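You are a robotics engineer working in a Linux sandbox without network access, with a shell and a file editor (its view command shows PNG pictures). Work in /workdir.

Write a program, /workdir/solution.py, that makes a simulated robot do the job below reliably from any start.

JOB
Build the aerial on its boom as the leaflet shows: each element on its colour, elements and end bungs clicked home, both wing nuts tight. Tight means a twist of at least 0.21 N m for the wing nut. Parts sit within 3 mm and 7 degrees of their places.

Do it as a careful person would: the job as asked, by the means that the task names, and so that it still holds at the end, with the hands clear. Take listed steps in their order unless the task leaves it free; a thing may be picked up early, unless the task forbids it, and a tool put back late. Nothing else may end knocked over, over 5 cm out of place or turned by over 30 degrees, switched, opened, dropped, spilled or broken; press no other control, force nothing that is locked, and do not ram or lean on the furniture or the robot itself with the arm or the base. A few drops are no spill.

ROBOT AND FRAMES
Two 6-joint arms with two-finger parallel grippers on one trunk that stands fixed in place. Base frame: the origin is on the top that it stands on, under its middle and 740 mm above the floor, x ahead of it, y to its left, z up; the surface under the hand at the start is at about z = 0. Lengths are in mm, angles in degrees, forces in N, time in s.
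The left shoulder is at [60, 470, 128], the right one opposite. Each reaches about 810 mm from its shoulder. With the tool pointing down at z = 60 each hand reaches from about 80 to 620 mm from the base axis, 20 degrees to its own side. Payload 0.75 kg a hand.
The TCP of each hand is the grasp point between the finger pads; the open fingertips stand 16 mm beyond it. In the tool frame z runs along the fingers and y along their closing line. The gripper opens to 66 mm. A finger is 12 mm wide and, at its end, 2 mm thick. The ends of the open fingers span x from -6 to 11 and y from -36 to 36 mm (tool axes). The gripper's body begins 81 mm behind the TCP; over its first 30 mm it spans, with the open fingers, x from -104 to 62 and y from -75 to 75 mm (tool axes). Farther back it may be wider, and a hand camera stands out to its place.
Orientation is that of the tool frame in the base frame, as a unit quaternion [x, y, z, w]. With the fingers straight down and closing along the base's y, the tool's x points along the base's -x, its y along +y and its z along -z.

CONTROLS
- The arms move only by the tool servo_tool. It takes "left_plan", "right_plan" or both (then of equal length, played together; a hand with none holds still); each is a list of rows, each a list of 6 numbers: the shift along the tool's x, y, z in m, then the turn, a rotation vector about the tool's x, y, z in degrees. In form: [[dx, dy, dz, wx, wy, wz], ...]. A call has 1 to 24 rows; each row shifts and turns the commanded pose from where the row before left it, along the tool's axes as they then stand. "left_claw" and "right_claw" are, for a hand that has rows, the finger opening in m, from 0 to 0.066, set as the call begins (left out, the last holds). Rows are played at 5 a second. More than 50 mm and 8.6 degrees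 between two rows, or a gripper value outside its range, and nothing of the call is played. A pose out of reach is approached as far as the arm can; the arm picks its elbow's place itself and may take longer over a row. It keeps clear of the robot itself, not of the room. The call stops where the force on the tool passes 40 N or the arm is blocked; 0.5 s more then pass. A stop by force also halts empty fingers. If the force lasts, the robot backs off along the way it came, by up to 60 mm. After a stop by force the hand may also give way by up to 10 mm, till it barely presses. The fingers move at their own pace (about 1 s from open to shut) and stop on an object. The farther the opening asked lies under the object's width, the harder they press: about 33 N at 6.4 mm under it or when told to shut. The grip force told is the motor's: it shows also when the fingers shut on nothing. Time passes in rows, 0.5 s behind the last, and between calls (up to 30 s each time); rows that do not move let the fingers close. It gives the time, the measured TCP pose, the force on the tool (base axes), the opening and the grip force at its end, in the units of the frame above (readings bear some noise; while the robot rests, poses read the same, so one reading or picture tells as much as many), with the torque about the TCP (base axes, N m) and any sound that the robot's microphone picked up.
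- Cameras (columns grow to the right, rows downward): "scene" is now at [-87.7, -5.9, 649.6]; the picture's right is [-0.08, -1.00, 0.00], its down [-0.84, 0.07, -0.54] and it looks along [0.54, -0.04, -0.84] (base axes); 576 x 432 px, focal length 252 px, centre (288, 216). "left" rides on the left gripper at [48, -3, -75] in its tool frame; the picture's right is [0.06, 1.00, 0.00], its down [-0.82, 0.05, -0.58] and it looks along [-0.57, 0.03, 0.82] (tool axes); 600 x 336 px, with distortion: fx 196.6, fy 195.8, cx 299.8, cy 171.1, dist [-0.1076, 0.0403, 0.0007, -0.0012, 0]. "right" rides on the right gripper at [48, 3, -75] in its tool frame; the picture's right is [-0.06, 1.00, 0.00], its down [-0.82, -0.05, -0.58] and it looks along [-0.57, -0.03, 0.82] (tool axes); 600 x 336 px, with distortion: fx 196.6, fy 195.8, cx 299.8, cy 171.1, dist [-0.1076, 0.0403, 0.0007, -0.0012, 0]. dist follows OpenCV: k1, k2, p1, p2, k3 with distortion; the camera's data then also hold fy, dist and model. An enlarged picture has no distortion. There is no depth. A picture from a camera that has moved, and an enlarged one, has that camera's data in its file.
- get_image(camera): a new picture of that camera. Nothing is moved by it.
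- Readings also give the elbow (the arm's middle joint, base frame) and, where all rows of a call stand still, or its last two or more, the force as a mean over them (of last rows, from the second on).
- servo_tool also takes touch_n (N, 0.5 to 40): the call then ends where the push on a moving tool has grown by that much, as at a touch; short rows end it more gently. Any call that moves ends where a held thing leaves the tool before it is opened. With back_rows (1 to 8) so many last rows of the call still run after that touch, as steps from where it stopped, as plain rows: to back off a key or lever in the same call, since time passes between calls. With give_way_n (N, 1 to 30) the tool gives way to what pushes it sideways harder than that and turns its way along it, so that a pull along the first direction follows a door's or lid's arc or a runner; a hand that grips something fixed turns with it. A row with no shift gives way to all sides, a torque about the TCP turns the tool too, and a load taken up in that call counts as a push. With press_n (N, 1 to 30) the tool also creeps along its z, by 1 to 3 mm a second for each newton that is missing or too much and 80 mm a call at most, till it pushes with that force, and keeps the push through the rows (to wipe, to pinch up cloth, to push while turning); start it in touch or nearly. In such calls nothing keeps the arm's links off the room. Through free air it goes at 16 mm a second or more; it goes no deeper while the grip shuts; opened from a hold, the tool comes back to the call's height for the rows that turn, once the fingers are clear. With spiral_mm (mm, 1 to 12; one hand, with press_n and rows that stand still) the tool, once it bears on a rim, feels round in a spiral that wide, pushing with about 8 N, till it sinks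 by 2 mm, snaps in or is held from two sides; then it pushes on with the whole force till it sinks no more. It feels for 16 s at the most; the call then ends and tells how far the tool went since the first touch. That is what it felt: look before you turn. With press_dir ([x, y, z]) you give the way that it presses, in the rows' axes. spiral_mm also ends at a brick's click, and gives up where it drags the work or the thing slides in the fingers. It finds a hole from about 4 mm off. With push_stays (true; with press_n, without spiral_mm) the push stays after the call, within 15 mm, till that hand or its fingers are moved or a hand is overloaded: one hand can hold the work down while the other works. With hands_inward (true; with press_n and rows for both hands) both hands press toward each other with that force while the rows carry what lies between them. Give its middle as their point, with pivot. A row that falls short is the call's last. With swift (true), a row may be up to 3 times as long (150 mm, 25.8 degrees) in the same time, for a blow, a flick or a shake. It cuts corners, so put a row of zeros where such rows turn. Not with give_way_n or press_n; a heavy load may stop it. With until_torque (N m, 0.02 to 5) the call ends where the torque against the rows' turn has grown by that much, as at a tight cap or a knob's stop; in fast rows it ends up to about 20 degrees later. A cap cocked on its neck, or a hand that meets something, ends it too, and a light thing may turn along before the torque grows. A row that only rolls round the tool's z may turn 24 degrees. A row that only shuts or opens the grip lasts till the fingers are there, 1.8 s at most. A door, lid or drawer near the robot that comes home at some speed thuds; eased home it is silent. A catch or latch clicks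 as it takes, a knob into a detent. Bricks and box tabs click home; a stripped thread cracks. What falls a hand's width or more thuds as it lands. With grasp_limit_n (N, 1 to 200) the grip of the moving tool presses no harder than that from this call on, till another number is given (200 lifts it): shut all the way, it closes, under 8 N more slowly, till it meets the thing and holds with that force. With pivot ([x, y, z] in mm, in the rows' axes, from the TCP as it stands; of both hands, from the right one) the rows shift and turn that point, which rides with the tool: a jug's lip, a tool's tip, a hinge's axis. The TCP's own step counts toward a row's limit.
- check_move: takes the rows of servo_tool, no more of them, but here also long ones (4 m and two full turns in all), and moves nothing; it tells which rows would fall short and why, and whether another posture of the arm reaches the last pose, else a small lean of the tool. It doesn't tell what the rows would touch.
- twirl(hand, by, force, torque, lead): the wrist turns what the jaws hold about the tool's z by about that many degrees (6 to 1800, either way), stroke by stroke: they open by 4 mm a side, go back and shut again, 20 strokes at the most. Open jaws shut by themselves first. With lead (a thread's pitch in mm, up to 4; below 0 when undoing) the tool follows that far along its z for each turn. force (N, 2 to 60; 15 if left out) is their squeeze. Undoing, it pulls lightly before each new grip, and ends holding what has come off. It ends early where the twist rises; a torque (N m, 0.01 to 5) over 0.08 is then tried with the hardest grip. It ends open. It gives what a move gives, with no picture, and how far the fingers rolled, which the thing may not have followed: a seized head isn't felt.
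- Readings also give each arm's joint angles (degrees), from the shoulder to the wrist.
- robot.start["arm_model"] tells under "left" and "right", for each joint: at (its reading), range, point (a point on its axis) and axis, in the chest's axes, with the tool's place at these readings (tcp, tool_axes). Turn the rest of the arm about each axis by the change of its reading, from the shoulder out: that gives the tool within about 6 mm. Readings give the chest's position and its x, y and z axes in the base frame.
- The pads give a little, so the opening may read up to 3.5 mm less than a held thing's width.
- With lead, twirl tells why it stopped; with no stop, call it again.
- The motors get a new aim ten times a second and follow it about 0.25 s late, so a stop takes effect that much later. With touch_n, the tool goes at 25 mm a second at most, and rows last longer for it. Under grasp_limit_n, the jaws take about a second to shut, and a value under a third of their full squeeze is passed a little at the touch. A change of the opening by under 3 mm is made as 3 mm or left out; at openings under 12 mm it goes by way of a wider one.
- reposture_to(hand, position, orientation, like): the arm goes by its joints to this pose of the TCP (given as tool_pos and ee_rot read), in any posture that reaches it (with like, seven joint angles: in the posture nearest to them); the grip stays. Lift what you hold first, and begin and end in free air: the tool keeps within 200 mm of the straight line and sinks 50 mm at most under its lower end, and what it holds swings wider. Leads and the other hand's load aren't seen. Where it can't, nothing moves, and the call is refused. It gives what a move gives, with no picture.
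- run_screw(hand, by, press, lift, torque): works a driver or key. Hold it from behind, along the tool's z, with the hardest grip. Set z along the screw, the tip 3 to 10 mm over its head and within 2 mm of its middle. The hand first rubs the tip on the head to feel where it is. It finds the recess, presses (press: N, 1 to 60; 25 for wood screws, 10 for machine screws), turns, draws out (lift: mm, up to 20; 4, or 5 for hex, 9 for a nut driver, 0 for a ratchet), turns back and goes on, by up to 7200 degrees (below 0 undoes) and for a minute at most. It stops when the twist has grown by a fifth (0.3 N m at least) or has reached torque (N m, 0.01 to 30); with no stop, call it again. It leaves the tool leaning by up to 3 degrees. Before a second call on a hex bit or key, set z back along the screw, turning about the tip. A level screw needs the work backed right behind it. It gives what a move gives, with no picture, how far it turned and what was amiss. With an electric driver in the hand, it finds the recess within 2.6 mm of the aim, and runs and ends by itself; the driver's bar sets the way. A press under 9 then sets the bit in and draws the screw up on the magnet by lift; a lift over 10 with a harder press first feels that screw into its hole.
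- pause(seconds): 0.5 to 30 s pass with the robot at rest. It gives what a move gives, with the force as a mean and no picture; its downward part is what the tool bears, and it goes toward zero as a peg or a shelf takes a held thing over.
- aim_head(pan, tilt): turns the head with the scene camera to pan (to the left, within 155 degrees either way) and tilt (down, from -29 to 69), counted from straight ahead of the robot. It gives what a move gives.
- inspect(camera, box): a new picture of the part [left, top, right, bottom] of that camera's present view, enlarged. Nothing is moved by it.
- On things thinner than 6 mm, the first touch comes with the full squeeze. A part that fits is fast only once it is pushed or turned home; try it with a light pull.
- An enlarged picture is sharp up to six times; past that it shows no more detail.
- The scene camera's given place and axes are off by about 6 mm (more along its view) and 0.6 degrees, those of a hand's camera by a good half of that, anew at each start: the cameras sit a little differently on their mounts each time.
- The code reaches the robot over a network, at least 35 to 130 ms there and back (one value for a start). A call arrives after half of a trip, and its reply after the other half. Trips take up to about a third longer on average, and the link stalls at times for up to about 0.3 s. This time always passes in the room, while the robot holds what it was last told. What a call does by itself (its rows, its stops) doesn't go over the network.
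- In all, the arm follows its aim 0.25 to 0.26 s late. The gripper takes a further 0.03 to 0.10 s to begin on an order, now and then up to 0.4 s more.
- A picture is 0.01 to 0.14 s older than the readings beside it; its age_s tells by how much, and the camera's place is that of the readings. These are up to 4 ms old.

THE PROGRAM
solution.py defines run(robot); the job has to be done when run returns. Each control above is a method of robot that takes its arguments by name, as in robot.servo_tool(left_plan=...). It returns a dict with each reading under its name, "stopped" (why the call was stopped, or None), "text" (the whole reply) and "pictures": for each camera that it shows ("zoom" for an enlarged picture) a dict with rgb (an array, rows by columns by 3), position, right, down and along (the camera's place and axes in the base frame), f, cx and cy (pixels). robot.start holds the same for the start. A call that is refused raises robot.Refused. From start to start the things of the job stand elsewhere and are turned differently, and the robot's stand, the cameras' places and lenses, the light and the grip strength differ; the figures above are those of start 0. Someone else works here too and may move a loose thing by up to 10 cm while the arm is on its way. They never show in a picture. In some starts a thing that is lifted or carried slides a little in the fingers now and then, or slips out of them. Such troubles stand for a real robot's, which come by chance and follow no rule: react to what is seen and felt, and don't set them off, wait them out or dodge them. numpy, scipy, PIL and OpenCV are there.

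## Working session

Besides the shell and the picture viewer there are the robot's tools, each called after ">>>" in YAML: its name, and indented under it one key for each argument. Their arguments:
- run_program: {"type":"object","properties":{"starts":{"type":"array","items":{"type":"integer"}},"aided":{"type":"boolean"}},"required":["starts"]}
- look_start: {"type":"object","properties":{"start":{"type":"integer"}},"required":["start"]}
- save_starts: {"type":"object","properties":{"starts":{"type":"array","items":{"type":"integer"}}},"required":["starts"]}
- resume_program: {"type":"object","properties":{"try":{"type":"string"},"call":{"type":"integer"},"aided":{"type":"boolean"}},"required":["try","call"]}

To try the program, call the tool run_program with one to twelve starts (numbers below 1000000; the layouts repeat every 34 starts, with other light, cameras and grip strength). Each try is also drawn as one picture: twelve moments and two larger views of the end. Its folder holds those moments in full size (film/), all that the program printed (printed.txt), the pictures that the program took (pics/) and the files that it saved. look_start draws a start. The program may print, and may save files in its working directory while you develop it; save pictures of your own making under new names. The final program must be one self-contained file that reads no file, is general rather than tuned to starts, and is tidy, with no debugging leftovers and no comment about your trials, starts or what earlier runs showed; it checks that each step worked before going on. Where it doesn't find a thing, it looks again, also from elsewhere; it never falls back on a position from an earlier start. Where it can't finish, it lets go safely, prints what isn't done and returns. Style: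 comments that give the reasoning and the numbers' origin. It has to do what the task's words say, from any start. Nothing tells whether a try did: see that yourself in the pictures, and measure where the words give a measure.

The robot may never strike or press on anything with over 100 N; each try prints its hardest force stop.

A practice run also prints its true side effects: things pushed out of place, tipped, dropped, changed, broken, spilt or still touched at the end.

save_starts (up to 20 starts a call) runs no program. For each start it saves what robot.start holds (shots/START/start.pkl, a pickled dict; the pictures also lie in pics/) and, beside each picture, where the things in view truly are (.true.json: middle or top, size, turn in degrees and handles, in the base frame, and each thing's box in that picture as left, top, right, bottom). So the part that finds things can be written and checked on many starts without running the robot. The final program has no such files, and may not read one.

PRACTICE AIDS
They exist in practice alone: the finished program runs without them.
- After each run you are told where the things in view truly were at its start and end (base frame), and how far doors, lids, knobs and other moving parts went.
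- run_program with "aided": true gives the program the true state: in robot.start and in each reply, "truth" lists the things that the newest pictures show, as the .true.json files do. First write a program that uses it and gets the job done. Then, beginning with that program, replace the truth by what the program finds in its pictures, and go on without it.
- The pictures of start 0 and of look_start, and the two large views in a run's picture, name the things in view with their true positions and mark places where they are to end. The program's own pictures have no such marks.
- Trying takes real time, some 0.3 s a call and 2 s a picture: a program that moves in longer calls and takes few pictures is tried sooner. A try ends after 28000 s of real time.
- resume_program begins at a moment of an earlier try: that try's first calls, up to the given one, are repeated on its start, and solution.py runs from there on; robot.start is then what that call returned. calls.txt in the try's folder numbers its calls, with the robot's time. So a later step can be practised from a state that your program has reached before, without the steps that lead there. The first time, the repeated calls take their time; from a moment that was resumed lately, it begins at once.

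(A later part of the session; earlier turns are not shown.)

```bash
cd /workdir && cat src/00_head.py src/10_frames.py src/20_shape.py
```

```text
import collections
import copy
import functools
import itertools

import cv2
import numpy as np
from scipy.spatial import ConvexHull, cKDTree
from scipy.spatial.transform import Rotation


# ---------------------------------------------------------------------------------------------
# Frames: 4 x 4 matrices, in mm and degrees
# ---------------------------------------------------------------------------------------------

def shift(x=0.0, y=0.0, z=0.0):
    frame = np.eye(4)
    frame[:3, 3] = x, y, z
    return frame


def turn(x=0.0, y=0.0, z=0.0):
    """The frame turned by the rotation vector (x, y, z)."""
    frame = np.eye(4)
    frame[:3, :3] = cv2.Rodrigues(np.radians([x, y, z], dtype=float))[0]
    return frame


def inv(frame):
    back = np.eye(4)
    back[:3, :3] = frame[:3, :3].T
    back[:3, 3] = -frame[:3, :3].T @ frame[:3, 3]
    return back


def carry(frame, points):
    return np.asarray(points, float) @ frame[:3, :3].T + frame[:3, 3]


def gap(frame, goal):
    """Shift and rotation vector, in base axes, that take one frame to another."""
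    rotation = Rotation.from_matrix(goal[:3, :3] @ frame[:3, :3].T)
    return np.r_[goal[:3, 3] - frame[:3, 3], rotation.as_rotvec(degrees=True)]


def nudge(frame, step):
    """The frame moved by a gap: turned about its own origin, then shifted."""
    moved = turn(*step[3:]) @ frame
    moved[:3, 3] = frame[:3, 3] + step[:3]
    return moved


def apart(frame, goal):
    """Distance and angle between two frames."""
    step = gap(frame, goal)
    return np.linalg.norm(step[:3]), np.linalg.norm(step[3:])


def raised(frame, height):
    return shift(z=height) @ frame


DOWN = turn(y=180)                  # fingers straight down, closing along the base's y


# ---------------------------------------------------------------------------------------------
# Shapes: unions of convex solids, for drawing edges and for finding collisions
# ---------------------------------------------------------------------------------------------

def box(xs, ys, zs, rounding=0.0):
    """Corners of a box, each side given as (from, to) or as a width about zero."""
    spans = [np.sort(s) if np.ndim(s) else np.array([-s / 2, s / 2]) for s in (xs, ys, zs)]
    corners = np.array(list(itertools.product(*spans)), float)
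    if not rounding:
        return corners
    fan = np.array([d for d in itertools.product(range(3), repeat=3) if max(d) == 2], float)
    fan = fan[(fan == 0).any(1)]
    fan = np.unique(fan / np.linalg.norm(fan, axis=1)[:, None], axis=0)
    out = np.sign(corners - corners.mean(0))
    return np.vstack([c + rounding * s * (fan - 1) for c, s in zip(corners, out)])


def ring(centre, axis, radius, count=16):
    axis = np.asarray(axis, float) / np.linalg.norm(axis)
    u = np.cross(axis, np.eye(3)[np.argmin(abs(axis))])
    u /= np.linalg.norm(u)
    angle = np.linspace(0, 2 * np.pi, count, endpoint=False)[:, None]
    return np.asarray(centre) + radius * (np.cos(angle) * u + np.sin(angle) * np.cross(axis, u))


def rod(start, end, radius, count=16):
    axis = np.subtract(end, start)
    return np.vstack([ring(start, axis, radius, count), ring(end, axis, radius, count)])


def plate(outline, axis, span):
    """An outline in the two other axes, drawn out along `axis`."""
    return np.vstack([np.insert(np.array(outline, float), axis, s, axis=1) for s in span])


class Shape:
    """Solids are (corner points, paint); marks are closed outlines drawn on a face."""

    def __init__(self, solids, marks=()):
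        self.solids = [np.asarray(points, float) for points, _ in solids]
        self.paints, self.marks = [paint for _, paint in solids], marks
        ends, normals, planes, glossy, first = [], [], [], [], 0
        for points, paint in zip(self.solids, self.paints):
            hull = ConvexHull(points)
            planes.append(np.unique(hull.equations.round(5), axis=0))
            for face, (corners, others) in enumerate(zip(hull.simplices, hull.neighbors)):
                for k, other in enumerate(others):
                    pair = hull.equations[[face, other], :3]
                    if face < other and pair[0] @ pair[1] < 0.9999:
                        ends.append(first + np.delete(corners, k))
                        normals.append(pair)
                        glossy.append(paint == "rod")
            first += len(points)
        self.solid_edges = len(ends)
        for outline, normal in marks:
            count = len(outline)
            ends += [first + np.array([k, (k + 1) % count]) for k in range(count)]
            normals += [[normal, normal]] * count
            first += count
        self.corners = np.vstack(self.solids + [outline for outline, _ in marks])
        self.ends, self.normals = np.array(ends), np.array(normals, float)
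        # Facets that meet at under 32 degrees stand for a curved face and show no edge.
        self.sharp = (self.normals[:, 0] * self.normals[:, 1]).sum(1) < 0.85
        self.sharp[self.solid_edges:] = True
        self.glossy = np.r_[glossy, np.zeros(len(ends) - len(glossy), bool)]
        self.planes = np.vstack(planes)
        self.starts = np.cumsum([0] + [len(p) for p in planes[:-1]])
        self.low, self.high = self.corners.min(0), self.corners.max(0)
        self.middle = (self.low + self.high) / 2
        self.radius = np.linalg.norm(self.high - self.middle)

    def hides(self, points, eye, margin=-0.15):
        """Which points (own frame) lie behind the shape, grown by `margin`, seen from `eye`."""
        here = points @ self.planes[:, :3].T + self.planes[:, 3] - margin
        there = self.planes[:, :3] @ eye + self.planes[:, 3] - margin
        with np.errstate(divide="ignore", invalid="ignore"):
            crossing = here / (here - there)
        enter = np.where(here > 0, np.where(there > 0, 2.0, crossing), 0.0)
        leave = np.where((here <= 0) & (there > 0), crossing, 1.0)
        return (np.maximum.reduceat(enter, self.starts, 1)
                < np.minimum.reduceat(leave, self.starts, 1)).any(1)

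    def distance(self, points):
        """A lower bound of each point's distance from the shape; below zero inside."""
        above = points @ self.planes[:, :3].T + self.planes[:, 3]
        return np.maximum.reduceat(above, self.starts, 1).min(1)

    def cloud(self, spacing):
        """Points over the whole surface, about `spacing` apart."""
        points = []
        for solid in self.solids:
            for a, b, c in solid[ConvexHull(solid).simplices]:
                count = int(np.linalg.norm([b - a, c - b, a - c], axis=1).max() / spacing) + 2
                u, v = np.array(np.triu_indices(count + 1))[..., None] / count
                points.append(a + v * (b - a) + u * (c - b))
        points = np.vstack(points)
        return points[np.unique((points / spacing).round(), axis=0, return_index=True)[1]]

    def edge_points(self, eye, spacing):
        """Points along the outlines and creases that face `eye`: (edge number, share of it)."""
        a, b = self.corners[self.ends].transpose(1, 0, 2)
        facing = np.einsum("ijk,ik->ij", self.normals, eye - a) > 0
        shown = np.flatnonzero((facing[:, 0] != facing[:, 1]) | (facing[:, 0] & self.sharp))
        sight = (a[shown] + b[shown]) / 2 - eye
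        length = np.linalg.norm(np.cross(b[shown] - a[shown], sight), axis=1)
        reach = np.r_[0, np.cumsum(length / np.linalg.norm(sight, axis=1))]
        along = np.arange(spacing / 2, reach[-1], spacing)
        k = np.searchsorted(reach, along) - 1
        return shown[k], (along - reach[k]) / (reach[k + 1] - reach[k])


def joined(pieces):
    """One shape out of several, each given with its pose."""
    return Shape([(carry(pose, solid), paint) for shape, pose in pieces
                  for solid, paint in zip(shape.solids, shape.paints)],
                 [(carry(pose, outline), pose[:3, :3] @ normal) for shape, pose in pieces
                  for outline, normal in shape.marks])
```

```bash
cd /workdir && cat src/30_parts.py
```

```text
# ---------------------------------------------------------------------------------------------
# The parts, measured from close pictures. Each has its origin under its hole (or its middle),
# z up and x along the boom, as it sits when the aerial is built.
# ---------------------------------------------------------------------------------------------

SIDES = (1, -1)
UP = (0, 0, 1)
ELEMENT_LENGTHS = {"red": 176, "yellow": 164, "green": 152, "blue": 140, "white": 128}

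# The boom's origin is on the table under its middle; x points to the white band.
BOOM_END, BOOM_TOP, BOOM_AXIS = 240.0, 45.0, 37.5
BANDS = {colour: -1.0 + 47.25 * k for k, colour in enumerate(ELEMENT_LENGTHS)}
LONG_STUD, SHORT_STUD = (-69.4, 83.0), (-183.2, 60.0)         # x, and the height of the tip


def element_shape(colour):
    half = ELEMENT_LENGTHS[colour] / 2
    solids = [(box(18, 22, (13.5, 24), 1.0), colour), (box(18, 22, (9, 13.5), 0.3), colour),
              (rod((0, 8 - half, 18.6), (0, half - 8, 18.6), 3), "rod")]
    for s in SIDES:
        leg = [(s * 11, 0), (s * 11, 9), (s * 8, 9), (s * 8, 2), (s * 9.5, 0)]
        solids += [(plate(leg, 0, (-9, 9)), colour),
                   (rod((0, s * (half - 8), 18.6), (0, s * half, 18.6), 3.2), colour)]
    return Shape(solids, [(ring((0, 0, 9), UP, 3.1), (0, 0, -1))])


def nut_shape():
    wing = np.array([(6, 2.45), (12, 5), (16.5, 13.1), (14.5, 18.1), (9.4, 17.6), (4.8, 9)])
    solids = [(rod((0, 0, 0), (0, 0, 9.1), 6.8, 24), "steel")]
    solids += [(plate(wing * (s, 1), 1, (-1.7, 1.7)), "steel") for s in SIDES]
    return Shape(solids, [(ring((0, 0, 0), UP, 3.9), (0, 0, -1)), (ring((0, 0, 9.1), UP, 2.9), UP)])


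def bung_shape():
    """Unlike the others, this has its origin under its head, with the spigot along z."""
    spigot = np.vstack([box(9.7, 9.7, (14, 22.2)), box(7.8, 7.8, (24.1, 24.2))[1::2]])
    return Shape([(box(17, 17, (0, 14), 1.5), "black"), (spigot, "black")])


def drilled_shape(width, height, paint):
    return Shape([(box(width, width, (0, height)), paint)], [(ring((0, 0, height), UP, 3.3), UP)])


def dipole_shape():
    solids = [(box(44, 44, (9, 13), 0.3), "black")]
    bend = np.radians(np.linspace(0, 180, 7))
    for s in SIDES:
        rib = [(s * 14, 13), (s * 16.6, 13), (s * 16.6, 18.1), (s * 14.8, 18.1)]
        solids += [(plate(rib, axis, (-12.1, 12.1)), "black") for axis in (0, 1)]
        solids += [(box(44, (s * 8.1, s * 11.1), (0, 9)), "black"),
                   (rod((s * 14.1, -97.5, 10), (s * 14.1, 97.5, 10), 3), "rod")]
        arc = np.c_[14.1 * np.cos(bend), s * (97.5 + 14.1 * np.sin(bend)), np.full(7, 10.0)]
        solids += [(rod(a, b, 3, 12), "rod") for a, b in zip(arc, arc[1:])]
    return Shape(solids, [(ring((0, 0, 13), UP, 3.4), UP)])


def reflector_shape():
    solids = [(box((-18, 50), 22, (9, 13.5)), "black"),
              (box((36.5, 46.5), 22, (13.5, 84), 1.0), "black")]
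    solids += [(box((-18, 50), (s * 8, s * 11), (0, 9)), "black") for s in SIDES]
    for z in (22, 50, 78):
        solids.append((rod((41.5, -118, z), (41.5, 118, z), 3), "rod"))
        solids += [(rod((41.5, s * 118, z), (41.5, s * 125, z), 3.2), "black") for s in SIDES]
    return Shape(solids, [(ring((0, 0, 13.5), UP, 3.3), UP)])


def stud_solid(x, tip):
    """Both are 5 mm thick. The long one ends in a dome, the short one in a chamfer."""
    dome = [(2.5, 2.5), (1.6, 2.3), (0.8, 1.8), (0.2, 1.0), (0, 0)]
    end = dome if (x, tip) == LONG_STUD else [(0.9, 2.5), (0, 1.6)]
    return np.vstack([ring((x, 0, tip - back), UP, radius)
                      for back, radius in [(tip - BOOM_TOP, 2.5)] + end]), "steel"


def boom_shape():
    solids = [(box(2 * BOOM_END, 15, (30, BOOM_TOP), 0.4), "steel"),
              stud_solid(*LONG_STUD), stud_solid(*SHORT_STUD)]
    for colour, x in BANDS.items():
        peg = np.vstack([rod((x, 0, BOOM_TOP), (x, 0, 47), 2.1), ring((x, 0, 49), UP, 1.3)])
        solids += [(box((x - 11.7, x + 11.7), 15.2, (29.9, 45.1)), colour), (peg, "steel")]
    mouth = 5.4 * np.array([(-1, -1), (1, -1), (1, 1), (-1, 1)]) + (0, BOOM_AXIS)
    return Shape(solids, [(plate(mouth, 0, (s * BOOM_END,)), (s, 0, 0)) for s in SIDES])


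def cradle_shape():
    solids = [(box(450, 23.5, (0, 9.5), 1.0), "wood")]
    for s in SIDES:
        solids.append((box((s * 208, s * 224), 60, (0, 30), 1.0), "wood"))
        solids += [(box((s * 208, s * 224), (k * 9, k * 18), (30, 42)), "wood") for k in SIDES]
    return Shape(solids)


def finger_solids(opening):
    """In the tool's frame: wedges whose tips, 10 mm wide, stand 16.5 mm beyond the TCP."""
    def section(side, z, xs, ys):
        return [(x, side * (opening / 2 + y), z) for x in xs for y in ys]
    return [(section(s, 16.5, (-2.6, 7.3), (0.1, 2)) + section(s, -53.4, (-27, 21), (6.9, 33.8)),
             "black") for s in SIDES]


@functools.cache
def hand_shape(opening):
    """The whole gripper, for keeping clear. All but the fingers has 4 mm added, as a small error
    of tilt counts for more back there."""
    root = [(-34, -58), (-27, -42), (29, -42), (36, -58), (26, -81), (-26, -81)]
    housing = [(-36, -108), (-83, -84), (-104, -94), (-110, -122), (-72, -146), (-36, -139)]
    camera = [(34, -80), (55, -68), (69, -84), (55, -103), (34, -98)]
    body = [plate(root, 1, (s * (opening / 2 + 3), s * (opening / 2 + 36))) for s in SIDES]
    body += [box((-40, 37), 158, (-132, -77)), plate(housing, 1, (-28, 28)),
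             plate(camera, 1, (-20, 20)), box((-44, 58), 90, (-240, -128))]
    return Shape(finger_solids(opening) + [(points, "black") for points in body])


def leaflet_shape():
    """A folded card that stands on the table, its front toward -x."""
    return Shape([(plate([(-96, 0), (96, 0), (0, 265)], 1, (-210, 210)), "white")])


# A hold is the tool's pose in the part's frame, and the width that the fingers close on.
# `use` is "mount" for the hold that fits the part, "move" for one that turns it over or hands
# it on, "free" for one that only gets it out of a tight place, and "drag" for one that does so
# along the table, being unsafe for lifting.
Hold = collections.namedtuple("Hold", "tool width use")
FINGERTIPS = (2.3, 0, 16.5)         # the middle between their ends, in the tool's frame
X, Y, Z = np.eye(3)


def holds(tips, closing, approach, width, use="move", leans=()):
    """Both ways round of a hold whose fingertips end at `tips`. Leant about the closing line,
    it also reaches parts that lie far out or under something."""
    approach = approach / np.linalg.norm(approach)
    for across, lean in itertools.product((closing, -closing), (0, *leans)):
        tool = shift(*tips)
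        tool[:3, :3] = np.column_stack([np.cross(across, approach), across, approach])
        tool = tool @ turn(*lean * Y * (across @ closing)) @ inv(shift(*FINGERTIPS))
        yield Hold(tool, width, "free" if lean and use != "drag" else use)


class Kind:
    """What parts of one sort share. `folds` is how many turns about z look alike, and `rests`
    are the turns that put each stable face down; the hands lay it on the first `lays` of these."""

    def __init__(self, shape, folds=1, rests=(turn(),), hold_lists=(), spacing=3.0, roll=0.0, lays=2):
        self.shape, self.cloud, self.roll = shape, shape.cloud(spacing), roll
        main = Shape([(shape.solids[0], "")])
        self.core = main.middle + 0.7 * (main.cloud(4.0) - main.middle)
        self.alike = [turn(z=360 * k / folds) for k in range(folds)]
        self.holds = list(itertools.chain(*hold_lists))
        self.rests = [self.on_table(rest) for rest in rests]
        self.lays = self.rests[:lays]

    def on_table(self, pose):
        """The pose, turned like this one, that touches the table with its middle over the origin."""
        pose = shift(*-carry(pose, self.shape.middle)) @ pose
        return raised(pose, -carry(pose, self.shape.corners)[:, 2].min())

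    def nearest(self, pose, like):
        """Of the poses that look the same as this one, the nearest to `like`."""
        return min((pose @ way for way in self.alike), key=lambda other: apart(other, like)[1])


# A part is turned over by a slanted hold: taken with the hand leaning 45 degrees one way, it is
# put down with the hand leaning 45 degrees the other. Fingertips end 2 mm or more off the table.
LEANS = (18, -18, 32, -32)


def element_kind(colour):
    hold_lists = [holds((0, 0, 12), X, -Z, 18, "mount", LEANS),
                  holds((2.5, 0, 2), Y, -X - Z, 22), holds((-5, 0, 5.5), Y, -X, 22, leans=LEANS),
                  holds((-2, 0, 8), Y, Z - X, 22)]
    for along in (34, -34, 52, -52):
        hold_lists += [holds((-6, along, 18.6), Z, -X, 6, "free", (20, -20)),
                       holds((0, along, 11), X, -Z, 6, "free")]
    return Kind(element_shape(colour), 2, [turn(), turn(y=-90), turn(x=180)], hold_lists)


def nut_kind():
    """Pinched from tip to tip a wing nut rocks and shoots out. So it is mounted by its boss, and
    turned over by one wing, whose edges are parallel, 8.2 mm apart and 29 degrees off its axis."""
    hold_lists = [holds((0, 0, 2.5), Y, -Z, 13.6, "mount", LEANS)]
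    up = turn(x=119.5)[2, :3]           # when it has tipped over on to the ends of its wings
    for side in SIDES:
        across, _, along = turn(y=29 * side)[:3, :3].T
        middle, level = 3.95 * side * across, across - (across @ up) * up
        hold_lists += [holds(middle + 14.5 * along - 1.5 * Y, across, -Y - 1.15 * along, 8.2),
                       holds(middle + 16.5 * along - 3.5 * Y, across, -Y, 8.2, leans=LEANS),
                       holds(middle + 14.5 * along - 3 * up, level / np.linalg.norm(level), -up,
                             8.2, "free", (18, -18))]
    hold_lists.append(holds((0, -3.5, 10.5), X, -Y, 33, "drag", (20, -20, 35, -35, 48, -48)))
    # On its side it mostly rolls, by 17 degrees either way, till a wing touches the table. It can
    # also stand on the lower edge of one wing.
    rests = [turn()] + [turn(x=90) @ turn(z=roll) for roll in (17, -17, 0)]
    return Kind(nut_shape(), 2, rests + [turn(x=119.5), turn(y=44)], hold_lists, roll=12, lays=3)


def bung_kind():
    return Kind(bung_shape(), 4, [turn(), turn(x=90)],
                [holds((0, -5, 7), X, -Y, 17, "mount", LEANS), holds((0, -2, 5.5), X, -Y - Z, 17),
                 holds((0, 0, 3.5), X, -Z, 17, leans=LEANS)])


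def drilled_kind(width, height, paint):
    """These lie on a side only after a fall."""
    return Kind(drilled_shape(width, height, paint), 4, [turn(), turn(x=90)],
                [holds((0, 0, 6), X, -Z, width, "mount", LEANS),
                 holds((0, 0, height / 3), X, -Y - Z, width),
                 holds((0, 0, height / 2), X, -Y, width, leans=LEANS)])


def dipole_kind():
    return Kind(dipole_shape(), 2, hold_lists=[holds((0, 0, 4), Y, -Z, 44, "mount", (18, -18)),
                                               holds((0, 0, 5), X, -Z, 44, "free", LEANS)])


def reflector_kind():
    """It is mounted by its upright. If it falls on its back, it is righted by its foot."""
    return Kind(reflector_shape(), 1, [turn(), turn(y=87.5)],
                [holds((41.5, 0, 62), X, -Z, 10, "mount", LEANS),
                 holds((12, 0, 6), Y, X - Z, 22, "free", (8, -8))])


# Where a part belongs: the poses in the boom's frame that will do, the height of the tip of the
# peg or stud that it goes over, and the height in the part at which the hole for that begins.
Home = collections.namedtuple("Home", "seats tip roof", defaults=(None, None))


class Thing:
    def __init__(self, name, kind, home=None):
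        self.name, self.kind, self.shape, self.home = name, kind, kind.shape, home
        self.on_stud = home is not None and home.tip in (LONG_STUD[1], SHORT_STUD[1])
        self.pose = None                # in the base frame; None while it is not found
        self.seat = None                # its pose in the boom's frame, once it is mounted
        self.done = False               # mounted, and tight if it is a nut
        self.last_seen = None           # where its middle was before it was lost
        self.fallen = False             # whether it may lie propped on something since then
        self.mirages = []               # places where it seemed to be, but a hand didn't see it
        self.tries = collections.Counter()      # of each grip, since it was last in a hand

    @property
    def middle(self):
        return carry(self.pose, self.shape.middle)

    @property
    def rests(self):
        if not self.fallen:
            return self.kind.rests
        return [self.kind.on_table(turn(x, y) @ rest) for rest in self.kind.rests
                for x, y in ((0, 0), (17, 0), (-17, 0), (10, 22), (-10, 22), (10, -22), (-10, -22))]

    def spread(self, pose):
        """How far it may be from a rough pose on the table; a round part can roll too."""
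        axis = np.r_[0, 0, 0, pose[:3, 2]]
        deviations = (12, 12, 20, 8, 8, 6) if self.fallen else (6, 6, 2, 1.5, 1.5, 6)
        return np.diag(np.square(deviations)) + self.kind.roll ** 2 * np.outer(axis, axis)

    def lose(self, mirage=False):
        """Only the long parts can catch on the boom if they fall."""
        self.fallen |= self.shape.radius > 40 and carry(self.pose, self.shape.corners)[:, 2].min() > 15
        self.last_seen, self.pose, self.seat, self.done = self.middle, None, None, False
        self.mirages += [self.last_seen] * mirage


def all_things():
    """The parts in the leaflet's order, then what stays where it is."""
    def part(name, kind, seat, *peg):
        return Thing(name, kind, Home([seat @ way for way in kind.alike], *peg))

    def on_stud(name, kind, stud, z, roof):
        return part(name, kind, shift(stud[0], 0, z), stud[1], roof)

    bung, nut = bung_kind(), nut_kind()
    things = [part(name, bung, shift(side * (BOOM_END + 14), 0, BOOM_AXIS) @ turn(y=-90 * side))
              for name, side in zip(("first bung", "second bung"), SIDES)]
    things += [part(colour + " element", element_kind(colour), shift(x, 0, 36), 49, 9)
               for colour, x in BANDS.items()]
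    things += [on_stud("dipole", dipole_kind(), LONG_STUD, 36, 9),
               on_stud("block", drilled_kind(26, 16.7, "brass"), LONG_STUD, 49, 0),
               on_stud("cover", drilled_kind(41, 21.8, "orange"), LONG_STUD, 49, 19),
               on_stud("reflector", reflector_kind(), SHORT_STUD, 36, 9)]
    # A nut slides 6.5 mm down its stud before the thread takes; its wings may stand any way.
    things += [Thing(name, nut, Home([shift(x, 0, tip - 6.5) @ turn(z=yaw)
                                      for yaw in range(0, 360, 45)], tip, 0))
               for name, (x, tip) in (("first nut", LONG_STUD), ("second nut", SHORT_STUD))]
    things += [Thing("boom", Kind(boom_shape())), Thing("cradle", Kind(cradle_shape())),
               Thing("leaflet", Kind(leaflet_shape(), spacing=8.0))]
    return {thing.name: thing for thing in things}
```

```bash
cd /workdir && cat src/50_arm.py src/60_plan.py
```

```text
# ---------------------------------------------------------------------------------------------
# An arm: its kinematics, its camera, and moves that allow for the friction in its joints
# ---------------------------------------------------------------------------------------------

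# Links from robot.start["arm_model"]; the upper arm is cranked by 59.55 mm at the elbow.
UPPER_ARM, FOREARM, WRIST_TO_TCP = np.array([59.55, 0, 300]), 300.0, 199.7
# Its joint ranges, less a few degrees for corrections. The elbow stays 10 degrees from straight
# and the wrist's pitch 15 degrees from its singularity.
JOINT_LOW = np.array([-170, -99, 21, -170, 15, -171])
JOINT_HIGH = np.array([170, 66, 170, 170, 121, 171])
# A joint trails its aim by about this much before it moves, in degrees. It is set a little under
# what was measured: too little only costs another step, too much would make the joint hunt.
DEAD_BAND = np.array([0.1, 0.7, 0.25, 0.1, 0.13, 0.12])
# N m for each degree that a joint is held back from its aim, from pressing on the table.
STIFFNESS = np.radians([150, 270, 320, 40, 120, 10])
STILL = [0.0] * 6


def forward(joints):
    """The tool's pose in the shoulder's frame."""
    return (turn(z=joints[0]) @ turn(y=joints[1]) @ shift(*UPPER_ARM) @ turn(y=joints[2])
            @ shift(z=FOREARM) @ turn(z=joints[3]) @ turn(y=joints[4]) @ turn(z=joints[5])
            @ shift(z=WRIST_TO_TCP))


def backward(poses):
    """Joint angles, elbow up, for one such pose or an array of them; NaN out of reach."""
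    x, y, z = np.moveaxis(poses[..., :3, 3] - WRIST_TO_TCP * poses[..., :3, 2], -1, 0)
    upper, crank = np.linalg.norm(UPPER_ARM), np.arctan2(UPPER_ARM[0], UPPER_ARM[2])
    cosine = (x * x + y * y + z * z - upper ** 2 - FOREARM ** 2) / (2 * upper * FOREARM)
    bend = np.arccos(np.where(abs(cosine) < 1, cosine, np.nan))
    swing = np.arctan2(y, x)
    lean = (np.arctan2(np.hypot(x, y), z)
            - np.arctan2(FOREARM * np.sin(bend), upper + FOREARM * np.cos(bend)))
    # The tool's axes as the forearm sees them give the wrist's three angles.
    ahead, left, up = np.moveaxis(poses[..., :3, :3], -2, 0)
    c, s, cp, sp = (f(a)[..., None] for a in (swing, lean + bend) for f in (np.cos, np.sin))
    ahead, left = c * ahead + s * left, c * left - s * ahead
    ahead, up = cp * ahead - sp * up, sp * ahead + cp * up
    return np.degrees(np.stack([swing, lean - crank, bend + crank,
                                np.arctan2(left[..., 2], ahead[..., 2]),
                                np.arccos(np.clip(up[..., 2], -1, 1)),
                                np.arctan2(up[..., 1], -up[..., 0])], -1))


def leeway(joints):
    """Degrees left to the nearest joint limit; negative for a pose that can't be taken."""
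    return np.nan_to_num(np.minimum(joints - JOINT_LOW, JOINT_HIGH - joints).min(-1), nan=-99.0)


def row_between(start, end):
    step = gap(np.eye(4), inv(start) @ end)
    return [float(v) for v in np.r_[step[:3] / 1000, step[3:]]]


class Trouble(Exception):
    """A step did not go as planned."""


class Arm:
    """`pose` is where the tool truly is: the readings, corrected by 18 calibrated `errors`
    (the joints' zeros, the shoulder's frame and the tool's frame)."""

    def __init__(self, robot, side):
        self.robot, self.side = robot, side
        self.sign = 1 if side == "left" else -1
        self.shoulder = shift(60, 470 * self.sign, 128.1)
        self.errors = np.zeros(18)
        self.held = None                            # the part in the fingers
        self.grip = None                            # its pose in the tool's frame
        self.width = 0.0                            # and the opening at which it was taken
        self.aim = None                             # the joints' aims, while the arm pushes
        self.clicked = False                        # set when something is heard to snap home
        # The camera's place is reported for its nominal mount. Unlike the tool's position it
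        # carries no bias, which is how that bias is found.
        self.bias = np.zeros(3)
        self.note(robot.start)
        self.lens = robot.start["pictures"][side]
        camera = View(self.lens).frame
        self.nominal = inv(self.read) @ camera
        self.nominal[:3, 3] = 48.0, -2.9 * self.sign, -74.7
        self.bias = (self.read @ self.nominal - camera)[:3, 3]
        self.mount = self.nominal
        self.note(robot.start)

    def note(self, reply):
        self.reply = reply
        self.read = shift(*reply[self.side + "_tool_pos"] - self.bias)
        self.read[:3, :3] = Rotation.from_quat(reply[self.side + "_ee_rot"]).as_matrix()
        self.joints = backward(inv(self.shoulder) @ self.read)
        self.opening = reply[self.side + "_gripper_width"]
        self.force = np.array(reply.get(self.side + "_mean force", reply[self.side + "_wrist_force"]))
        self.clicked |= any(word in (reply.get("heard") or "") for word in ("snap", "click"))
        return reply

    def pose_at(self, joints, errors=None):
        errors = self.errors if errors is None else errors
        return (nudge(self.shoulder, errors[6:12]) @ forward(joints + errors[:6])
                @ nudge(np.eye(4), errors[12:]))

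    def joints_for(self, poses):
        return backward(inv(nudge(self.shoulder, self.errors[6:12])) @ poses
                        @ inv(nudge(np.eye(4), self.errors[12:]))) - self.errors[:6]

    @property
    def pose(self):
        return self.pose_at(self.joints)

    @property
    def empty(self):
        """Whether the fingers have shut past the width at which they took a part."""
        return self.opening < max(1.5, self.width - 8)

    def play(self, rows, opening=None, **options):
        """Plays any number of rows; gives why it was stopped, or None."""
        if opening is not None:
            options[self.side + "_claw"] = float(np.clip(opening, 0, 66)) / 1000
        for k in range(0, len(rows), 24):
            options[self.side + "_plan"] = rows[k:k + 24]
            reply = self.note(self.robot.servo_tool(**options))
            why = reply["stopped"] or next((key for key in reply if "out of reach" in key), None)
            if why:
                return why
        return None

    def follow(self, path, **options):
        """Runs through joint angles, each aim set ahead of its joint by the dead band.

        The last row takes that lead away again, or the arm would creep on while it rests."""
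        joints, lead, aims = self.joints, np.zeros(6), [self.joints]
        for onward in path:
            lead = np.clip(lead + (onward - joints) / 0.15, -1, 1)
            joints = onward
            aims.append(joints + lead * DEAD_BAND)
        poses = [forward(aim) for aim in aims + [aims[-1], aims[-1], joints]]
        return self.play([row_between(a, b) for a, b in zip(poses, poses[1:])], **options)

    def line(self, start, goal, stride=24.0):
        """Joint angles along a straight line. With the leads a row stays under the 50 mm and
        8.6 degrees that are allowed."""
        step, (distance, angle) = gap(start, goal), apart(start, goal)
        count = int(max(distance / stride, angle / 5)) + 1
        return [self.joints_for(nudge(start, step * (k + 1) / count)) for k in range(count)]

    @staticmethod
    def sweep(start, goal):
        """Joint angles that change evenly, which keeps the wrist within its range."""
        fine = [forward(joints) for joints in np.linspace(start, goal, 13)]
        steps = np.array([apart(a, b) for a, b in zip(fine, fine[1:])])
        return list(np.linspace(start, goal, int(12 * (steps / (26, 5.5)).max()) + 2)[1:])

    def run_path(self, path, **options):
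        if leeway(np.array(path)).min() < -4:
            raise Trouble("out of reach")
        stopped = self.follow(path, **options)
        if stopped:
            raise Trouble(stopped)

    def rates(self, joints, point):
        """How a frame that rides on the tool moves for a degree of each joint, row by row."""
        pose = self.pose_at(joints) @ point
        return np.array([gap(pose, self.pose_at(joints + 0.01 * step) @ point)
                         for step in np.eye(6)]) / 0.01

    @property
    def focus(self):
        """What has to be in the right place: the held part, or else the fingertips."""
        return shift(*FINGERTIPS) if self.held is None else self.grip

    def sparing(self, joints):
        """The change to these angles that leaves the shoulder's pitch as it is, if the elbow and
        the wrist can make up for it with under a degree of tilt. That joint sticks most, and far
        out its errors come to 5 mm of height."""
        rates, stay = self.rates(joints, self.focus), self.joints[1] - joints[1]
        weighed = rates * (1, 1, 1, 0.3, 0.3, 0.3)
        others = np.linalg.lstsq(np.delete(weighed, 1, 0).T, -stay * weighed[1], rcond=None)[0]
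        change = np.insert(others, 1, stay)
        return change * (np.linalg.norm((change @ rates)[3:]) < 1 and abs(stay) < 1.5)

    def move(self, goal, stride=24.0, **options):
        path = np.array(self.line(self.pose, goal, stride))
        if np.isfinite(path).all() and path[-1, 2] < 110:       # with the elbow well open
            path += np.linspace(0, self.sparing(path[-1]), len(path) + 1)[1:]
        self.run_path(list(path), **options)

    def settle(self, goal, across=0.6, height=1.2, strict=True):
        """Each correction scatters by about 0.7 mm, so it is repeated till one lands close.

        Against something solid the corrections would only add up to a push; friction alone shows
        as up to 8 N."""
        for attempt in range(10):
            miss, slack = gap(self.pose @ self.focus, goal @ self.focus), 1 + attempt / 10
            if np.linalg.norm(self.force) > 13:
                self.relieve()
                break
            if (np.hypot(*miss[:2]) < across * slack and abs(miss[2]) < height * slack
                    and np.linalg.norm(miss[3:]) < across * slack + 0.8):
                return
            self.move(goal, 8.0)
        if strict and np.linalg.norm(miss[:3]) > 4 + height:
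            raise Trouble("something is in the way of the %s hand" % self.side)

    def aim_for(self, goal, force):
        """The joints' aims that push toward `goal` with a force at the fingertips: each lies as
        far ahead as its joint gives under its share. An aim that is merely moved on along the
        push would slew the soft arm sideways by half of that way."""
        joints = self.joints_for(goal)
        give = np.degrees(self.rates(joints, shift(*FINGERTIPS))[:, :3] / 1000) @ force / STIFFNESS
        return joints + give + np.clip(give, -DEAD_BAND, DEAD_BAND)

    def push(self, goal, force):
        return strain({self: self.aim_for(goal, force)})

    def relieve(self):
        """Takes the load off a blocked arm: each aim goes back by what its joint has given."""
        for _ in range(3):
            if np.linalg.norm(self.force) > 8:
                self.aim = self.aim_for(self.pose, -0.8 * self.force)
                strain({self: self.joints})
                self.aim = None

    def open_to(self, opening, **options):
        self.play([STILL] * 7, opening, **options)      # the fingers need up to 1.4 s

    def picture(self, box):
        """An enlarged picture, with its camera put where it truly is."""
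        view = View(self.robot.inspect(camera=self.side, box=box)["pictures"]["zoom"])
        view.joints = backward(inv(self.shoulder) @ view.frame @ inv(self.nominal))
        view.tool = self.pose_at(view.joints)
        view.frame = view.tool @ self.mount
        return view

    def picture_of(self, points):
        return self.picture(framing(self.lens, self.pose @ self.mount, points, 3 / 4))

    def calibrate_mount(self):
        """The fingers show where the camera sits: it may be 8 mm off, mostly along its view."""
        steps = []
        for opening in (40, 66):
            self.open_to(opening)
            view, fingers = self.picture([150, 84, 450, 252]), Shape(finger_solids(self.opening))
            view.frame = self.nominal
            guesses = [slide(view, fingers, shift(*depth * view.frame[:3, 2]), 8)[0][1]
                       for depth in (-5, 0, 5)]
            fit = best(refine([view], fingers, guess, np.eye(4), (4, 4, 4, .3, .3, .3), (16, 8, 4, 3))
                       for guess in guesses)
            steps.append(gap(np.eye(4), fit.pose))
        self.mount = inv(nudge(np.eye(4), np.mean(steps, 0))) @ self.nominal


def strain(aims):
    """Moves the aims of one or both arms, in step, while they push. Gives the reply."""
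    spans = {arm: (arm.joints if arm.aim is None else arm.aim, aim) for arm, aim in aims.items()}
    count = 1 + int(max(max(np.array(apart(forward(start), forward(aim))) / (4, 2))
                        for start, aim in spans.values()))
    plans = {}
    for arm, span in spans.items():
        poses = [forward(joints) for joints in np.linspace(*span, min(count, 21) + 1)]
        plans[arm.side + "_plan"] = [row_between(*pair) for pair in zip(poses, poses[1:])] + [STILL] * 3
    reply = next(iter(aims)).robot.servo_tool(**plans)
    for arm, aim in aims.items():
        arm.note(reply)
        arm.aim = None if reply["stopped"] else aim     # a stop puts the aim where the arm is
    return reply


def ease(*arms):
    """Ends a push. An arm springs back a little as it is relieved, so its aim follows twice."""
    for _ in range(2):
        if any(arm.aim is not None for arm in arms):
            strain({arm: arm.joints for arm in arms})
    for arm in arms:
        arm.aim = None


# ---------------------------------------------------------------------------------------------
# Planning: keeping clear of things, and the chain of holds that brings a part to its place
# ---------------------------------------------------------------------------------------------

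LOOK_BACK = 45.0        # a part is looked at from this far back along the fingers
PLAY = 14.0             # the fingers open this much wider than what they take

# The robot's own feet and the post of its head, from the scene picture.
ROBOT_FEET = Shape([(rod((0, 0, 0), (0, 0, 30), 48), "black"),
                    (rod((0, 0, 0), (-60, 0, 400), 36), "black")]
                   + [(solid, "black") for y in (470, -470) for solid in (
                       rod((60, y, 0), (60, y, 10), 103), rod((60, y, 0), (60, y, 165), 85),
                       box((-150, 60), (y - 60, y + 60), (0, 80)))])
FEET_CLOUD = ROBOT_FEET.cloud(8.0)


def headroom(tool, opening):
    """How far a hand has to be raised from this pose to stay 1 mm above the table."""
    return max(0.0, 1.0 - carry(tool, hand_shape(round(opening)).corners)[:, 2].min())


class Obstacles:
    """The surfaces of some things and of the robot, from a height up, as points."""

    def __init__(self, things, above=-99.0, robot=FEET_CLOUD):
        clouds = [carry(thing.pose, thing.kind.cloud) for thing in things if thing.pose is not None]
        points = np.vstack(clouds + [robot])
        points = points[points[:, 2] > above]
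        self.points, self.tree = points[np.argsort(points[:, 1])], cKDTree(points)

    def room(self, shape, pose, enough):
        """How far a shape is from the nearest of them, as far as `enough`."""
        corners = carry(pose, shape.corners)
        low, high = corners.min(0) - enough, corners.max(0) + enough
        near = self.points[slice(*np.searchsorted(self.points[:, 1], (low[1], high[1])))]
        near = carry(inv(pose), near[((near > low) & (near < high)).all(1)])
        near = near[((near > shape.low - enough) & (near < shape.high + enough)).all(1)]
        return shape.distance(near).min(initial=enough)

    def clear(self, shape, pose, margin, floor=0.0):
        """Whether a shape keeps `margin` from all of them, and stays over the height `floor`."""
        return (carry(pose, shape.corners)[:, 2].min() >= floor
                and self.room(shape, pose, margin + 0.1) >= margin)

    def arm_clear(self, arm, tool, opening, margin, floor=0.0, strict=True):
        """The same for a hand and its forearm, which is taken as 45 mm in radius."""
        joints = arm.joints_for(tool)
        if strict and leeway(joints) < 0:
            return False
        hand = hand_shape(round(opening))
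        if not (self.clear(hand, tool, margin, floor) and SHOULDERS.clear(hand, tool, margin, floor)):
            return False
        elbow = carry(arm.shoulder @ turn(z=joints[0]) @ turn(y=joints[1]), UPPER_ARM)
        wrist = carry(tool, (0, 0, -WRIST_TO_TCP))
        return self.tree.query(np.linspace(wrist, elbow, 8)[:6])[0].min() > 45 + margin

    def can_take(self, arm, tool, hold, margin):
        """Whether the open hand can come in along its fingers to this pose, and rise from it
        without passing the wrist's singularity."""
        rise = np.array([raised(tool @ shift(z=-back), height)
                         for back in (0, LOOK_BACK) for height in (20, 45, 70)])
        if (arm.joints_for(rise)[:, 4] < JOINT_LOW[4] - 3).any():
            return False
        return all(self.arm_clear(arm, tool @ shift(z=-back), hold.width + PLAY, margin, -3.0)
                   for back in (0, 15, 30, LOOK_BACK))

    def ways_out(self, part, lifting=True):
        """The ways to lift a part, the shortest first: straight up, or first sideways from under
        the boom. Without `lifting` they end on the table, 30 mm clear of everything."""
        def room(motion):
            return self.room(part.shape, motion @ part.pose, 31)

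        def step(x=0.0, y=0.0, z=0.0, yaw=0.0):
            return np.array([x, y, z, 0, 0, yaw])

        def ways(low):
            margin = min(2, room(shift(z=low)) - 0.5)
            asides = [step(*carry(turn(z=angle), reach * X)[:2], low, yaw)
                      for reach in range(0, 181, 20) for angle in range(0, 360 if reach else 1, 20)
                      for yaw in (0, 30, -30, 60, -60)]
            for aside in sorted(asides, key=lambda step: np.linalg.norm(step * (1, 1, 0, 0, 0, 3))):
                moved = aside[:2].any() or aside[5]
                rise = motions(part, aside, aside + step(z=60 - low)) if lifting else []
                if (all(room(motion) >= (5 if moved else margin) for motion in rise)
                        and (lifting or room(motions(part, aside, aside)[0]) > 30)):
                    slide = motions(part, step(z=low), aside)
                    if all(room(motion) >= margin for motion in slide):
                        yield [shift(z=low)] + slide + rise

        if not lifting:
            return ways(2)
        # Raised by 8 mm, a rod that lay on the cradle's rail is midway between it and the boom.
        # Fingers that reach under the boom may have no room for that.
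        roomy = max((8, 4), key=lambda z: min(room(shift(z=z)), 3))
        return itertools.chain(*(itertools.islice(ways(low), 40) for low in (roomy, 2)))

    def way_out(self, arm, tool, opening, ways):
        """The first of these ways on which the arm is clear too, or None."""
        return next((way for way in ways if all(self.arm_clear(arm, motion @ tool, opening, 1, -9)
                                                for motion in way[::-1])), None)


# The robot keeps its hands farther from its shoulders than these are thick, as check_move tells.
SHOULDERS = Obstacles([], robot=Shape([(rod((60, y, 95), (60, y, 165), 116), "")
                                       for y in (470, -470)]).cloud(8.0))


def motions(part, start, end):
    """The motions, 8 mm or 4 degrees apart, between two steps of a part about its middle."""
    middle = shift(*part.middle)
    count = int(max(np.linalg.norm((end - start)[:3]) / 8, abs(end - start)[5] / 4)) + 1
    return [nudge(middle, step) @ inv(middle) for step in np.linspace(start, end, count + 1)[1:]]


Move = collections.namedtuple("Move", "arm hold taken put")


class Route:
    """Finds the next move of a part: the arm, the hold, the part's pose as that hold sees it,
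    and where on the table to put it down again (None if it can be mounted straight away).

    For a part that is put aside, `later` also has what will be in the way when its turn comes."""

    def __init__(self, arms, part, obstacles, margin, later=None):
        self.part, self.obstacles, self.margin, self.later = part, obstacles, margin, later
        self.grips = list(itertools.product(arms, part.kind.holds))
        self.around, self.ways = later or obstacles, obstacles.ways_out(part)
        self.places, self.known = None, {}

    def lay_out(self, goal, rests):
        """Places to put the part down, well inside the table's edges, the handiest first."""
        grid = np.array(list(itertools.product(range(110, 501, 30), range(-500, 401, 30), [10.0])))
        room = self.around.tree.query(grid)[0]
        cost = (np.linalg.norm(grid - self.part.middle, axis=1)
                + 0.5 * np.linalg.norm(grid - goal[:3, 3], axis=1) - 4 * np.minimum(room, 90))
        turned = np.array([turn(z=yaw) @ rest for yaw in range(0, 360, 30) for rest in rests])
        spots = [shift(*grid[k, :2]) for k in np.argsort(cost) if room[k] > 35]
        self.places, self.known = (np.array(spots)[:, None] @ turned).reshape(-1, 4, 4), {}

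    def reach(self, number):
        """For each place, and each way round of the part, whether this grip is handy there."""
        if number not in self.known:
            arm, hold = self.grips[number]
            tools = self.places[:, None] @ (np.array(self.part.kind.alike) @ hold.tool)
            handy = tools[..., 2, 2] < -0.6
            handy[handy] = leeway(arm.joints_for(tools[handy])) > 10
            self.known[number] = handy
        return self.known[number]

    def pose_for(self, number, k):
        """The part's pose at place k as this grip sees it; None if something is in the way."""
        arm, hold = self.grips[number]
        for way in np.flatnonzero(self.reach(number)[k]):
            pose = self.places[k] @ self.part.kind.alike[way]
            if self.around.can_take(arm, pose @ hold.tool, hold, self.margin + 4):
                return pose
            self.reach(number)[k, way] = False
        return None

    def meeting(self, number, onward):
        """Where this grip can put the part down for one of the grips `onward` to take it."""
        shape = self.part.shape
        # A tall part has to leave room for what is carried past it, too.
        margin = 45 if shape.high[2] > 40 and self.later else 15
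        either = np.any([self.reach(other).any(1) for other in onward], 0)
        for k in np.flatnonzero(self.reach(number).any(1) & either)[:600]:
            if all(self.around.clear(shape, raised(self.places[k], z), margin, -1)
                   for z in (0, 20, 40)):
                pose = self.pose_for(number, k)
                if pose is not None and any(self.pose_for(o, k) is not None for o in onward):
                    return pose
        return None

    def takings(self):
        """The grips that can take the part where it lies, the least strained first. One that has
        failed twice is passed over."""
        found = []
        for (number, (arm, hold)), way in itertools.product(enumerate(self.grips),
                                                           self.part.kind.alike):
            tool = self.part.pose @ way @ hold.tool
            lift = headroom(tool, hold.width + PLAY)
            if (tool[2, 2] < -0.6 and lift < 2.5 and self.part.tries[arm, id(hold)] < 2
                    and self.obstacles.can_take(arm, raised(tool, lift), hold, self.margin)):
                ease = min(leeway(arm.joints_for(tool)), 25) - 100 * (hold.use == "free") - 20 * lift
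                found.append((-ease, number, self.part.pose @ way))
        return [taking[1:] for taking in sorted(found, key=lambda taking: taking[0])]

    def liftable(self, number, pose):
        arm, hold = self.grips[number]
        self.ways, ways = itertools.tee(self.ways)
        return self.obstacles.way_out(arm, pose @ hold.tool, hold.width, ways) is not None

    def next_move(self, goal, can_mount):
        """Searches back from the grips that can mount the part, one putting-down at a time."""
        takings = self.takings()
        drags = [taking for taking in takings if self.grips[taking[0]][1].use == "drag"]
        takings = [taking for taking in takings if self.grips[taking[0]][1].use != "drag"]
        onward = [number for number, (arm, hold) in enumerate(self.grips)
                  if hold.use == "mount" and can_mount(arm, inv(hold.tool))]
        for number, pose in takings:
            if number in onward and not self.later and self.liftable(number, pose):
                return Move(*self.grips[number], pose, None)
        self.lay_out(goal, self.part.kind.lays)
        reached = set(onward)
        while takings and onward:
            for number, pose in takings:
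                put = self.meeting(number, onward)
                if put is not None and self.liftable(number, pose):
                    return Move(*self.grips[number], pose, put)
            onward = [number for number, (_, hold) in enumerate(self.grips)
                      if hold.use in ("mount", "move") and number not in reached
                      and self.meeting(number, onward) is not None]
            reached.update(onward)
        for number, pose in drags if reached and not takings and self.margin < 3 else ():
            arm, hold = self.grips[number]
            way = self.obstacles.way_out(arm, pose @ hold.tool, hold.width,
                                         self.obstacles.ways_out(self.part, lifting=False))
            if way is not None:
                return Move(arm, hold, pose, way[-1] @ pose)
        return None

    def place_for_held(self, arm):
        """Where the held part can be laid on a face, or else just be lowered as it hangs."""
        kind, held = self.part.kind, len(self.grips)
        onward = [number for number, (_, hold) in enumerate(self.grips)
                  if hold.use in ("mount", "move")]
        self.grips.append((arm, Hold(inv(arm.grip), arm.width, "move")))
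        self.lay_out(self.part.pose, kind.lays)
        place = self.meeting(held, onward)
        if place is None:
            hanging = kind.on_table(DOWN @ arm.grip)
            lift = headroom(hanging @ inv(arm.grip), arm.width + PLAY)
            self.lay_out(self.part.pose, [raised(hanging, lift)])
            place = self.meeting(held, [held])
        return place
```

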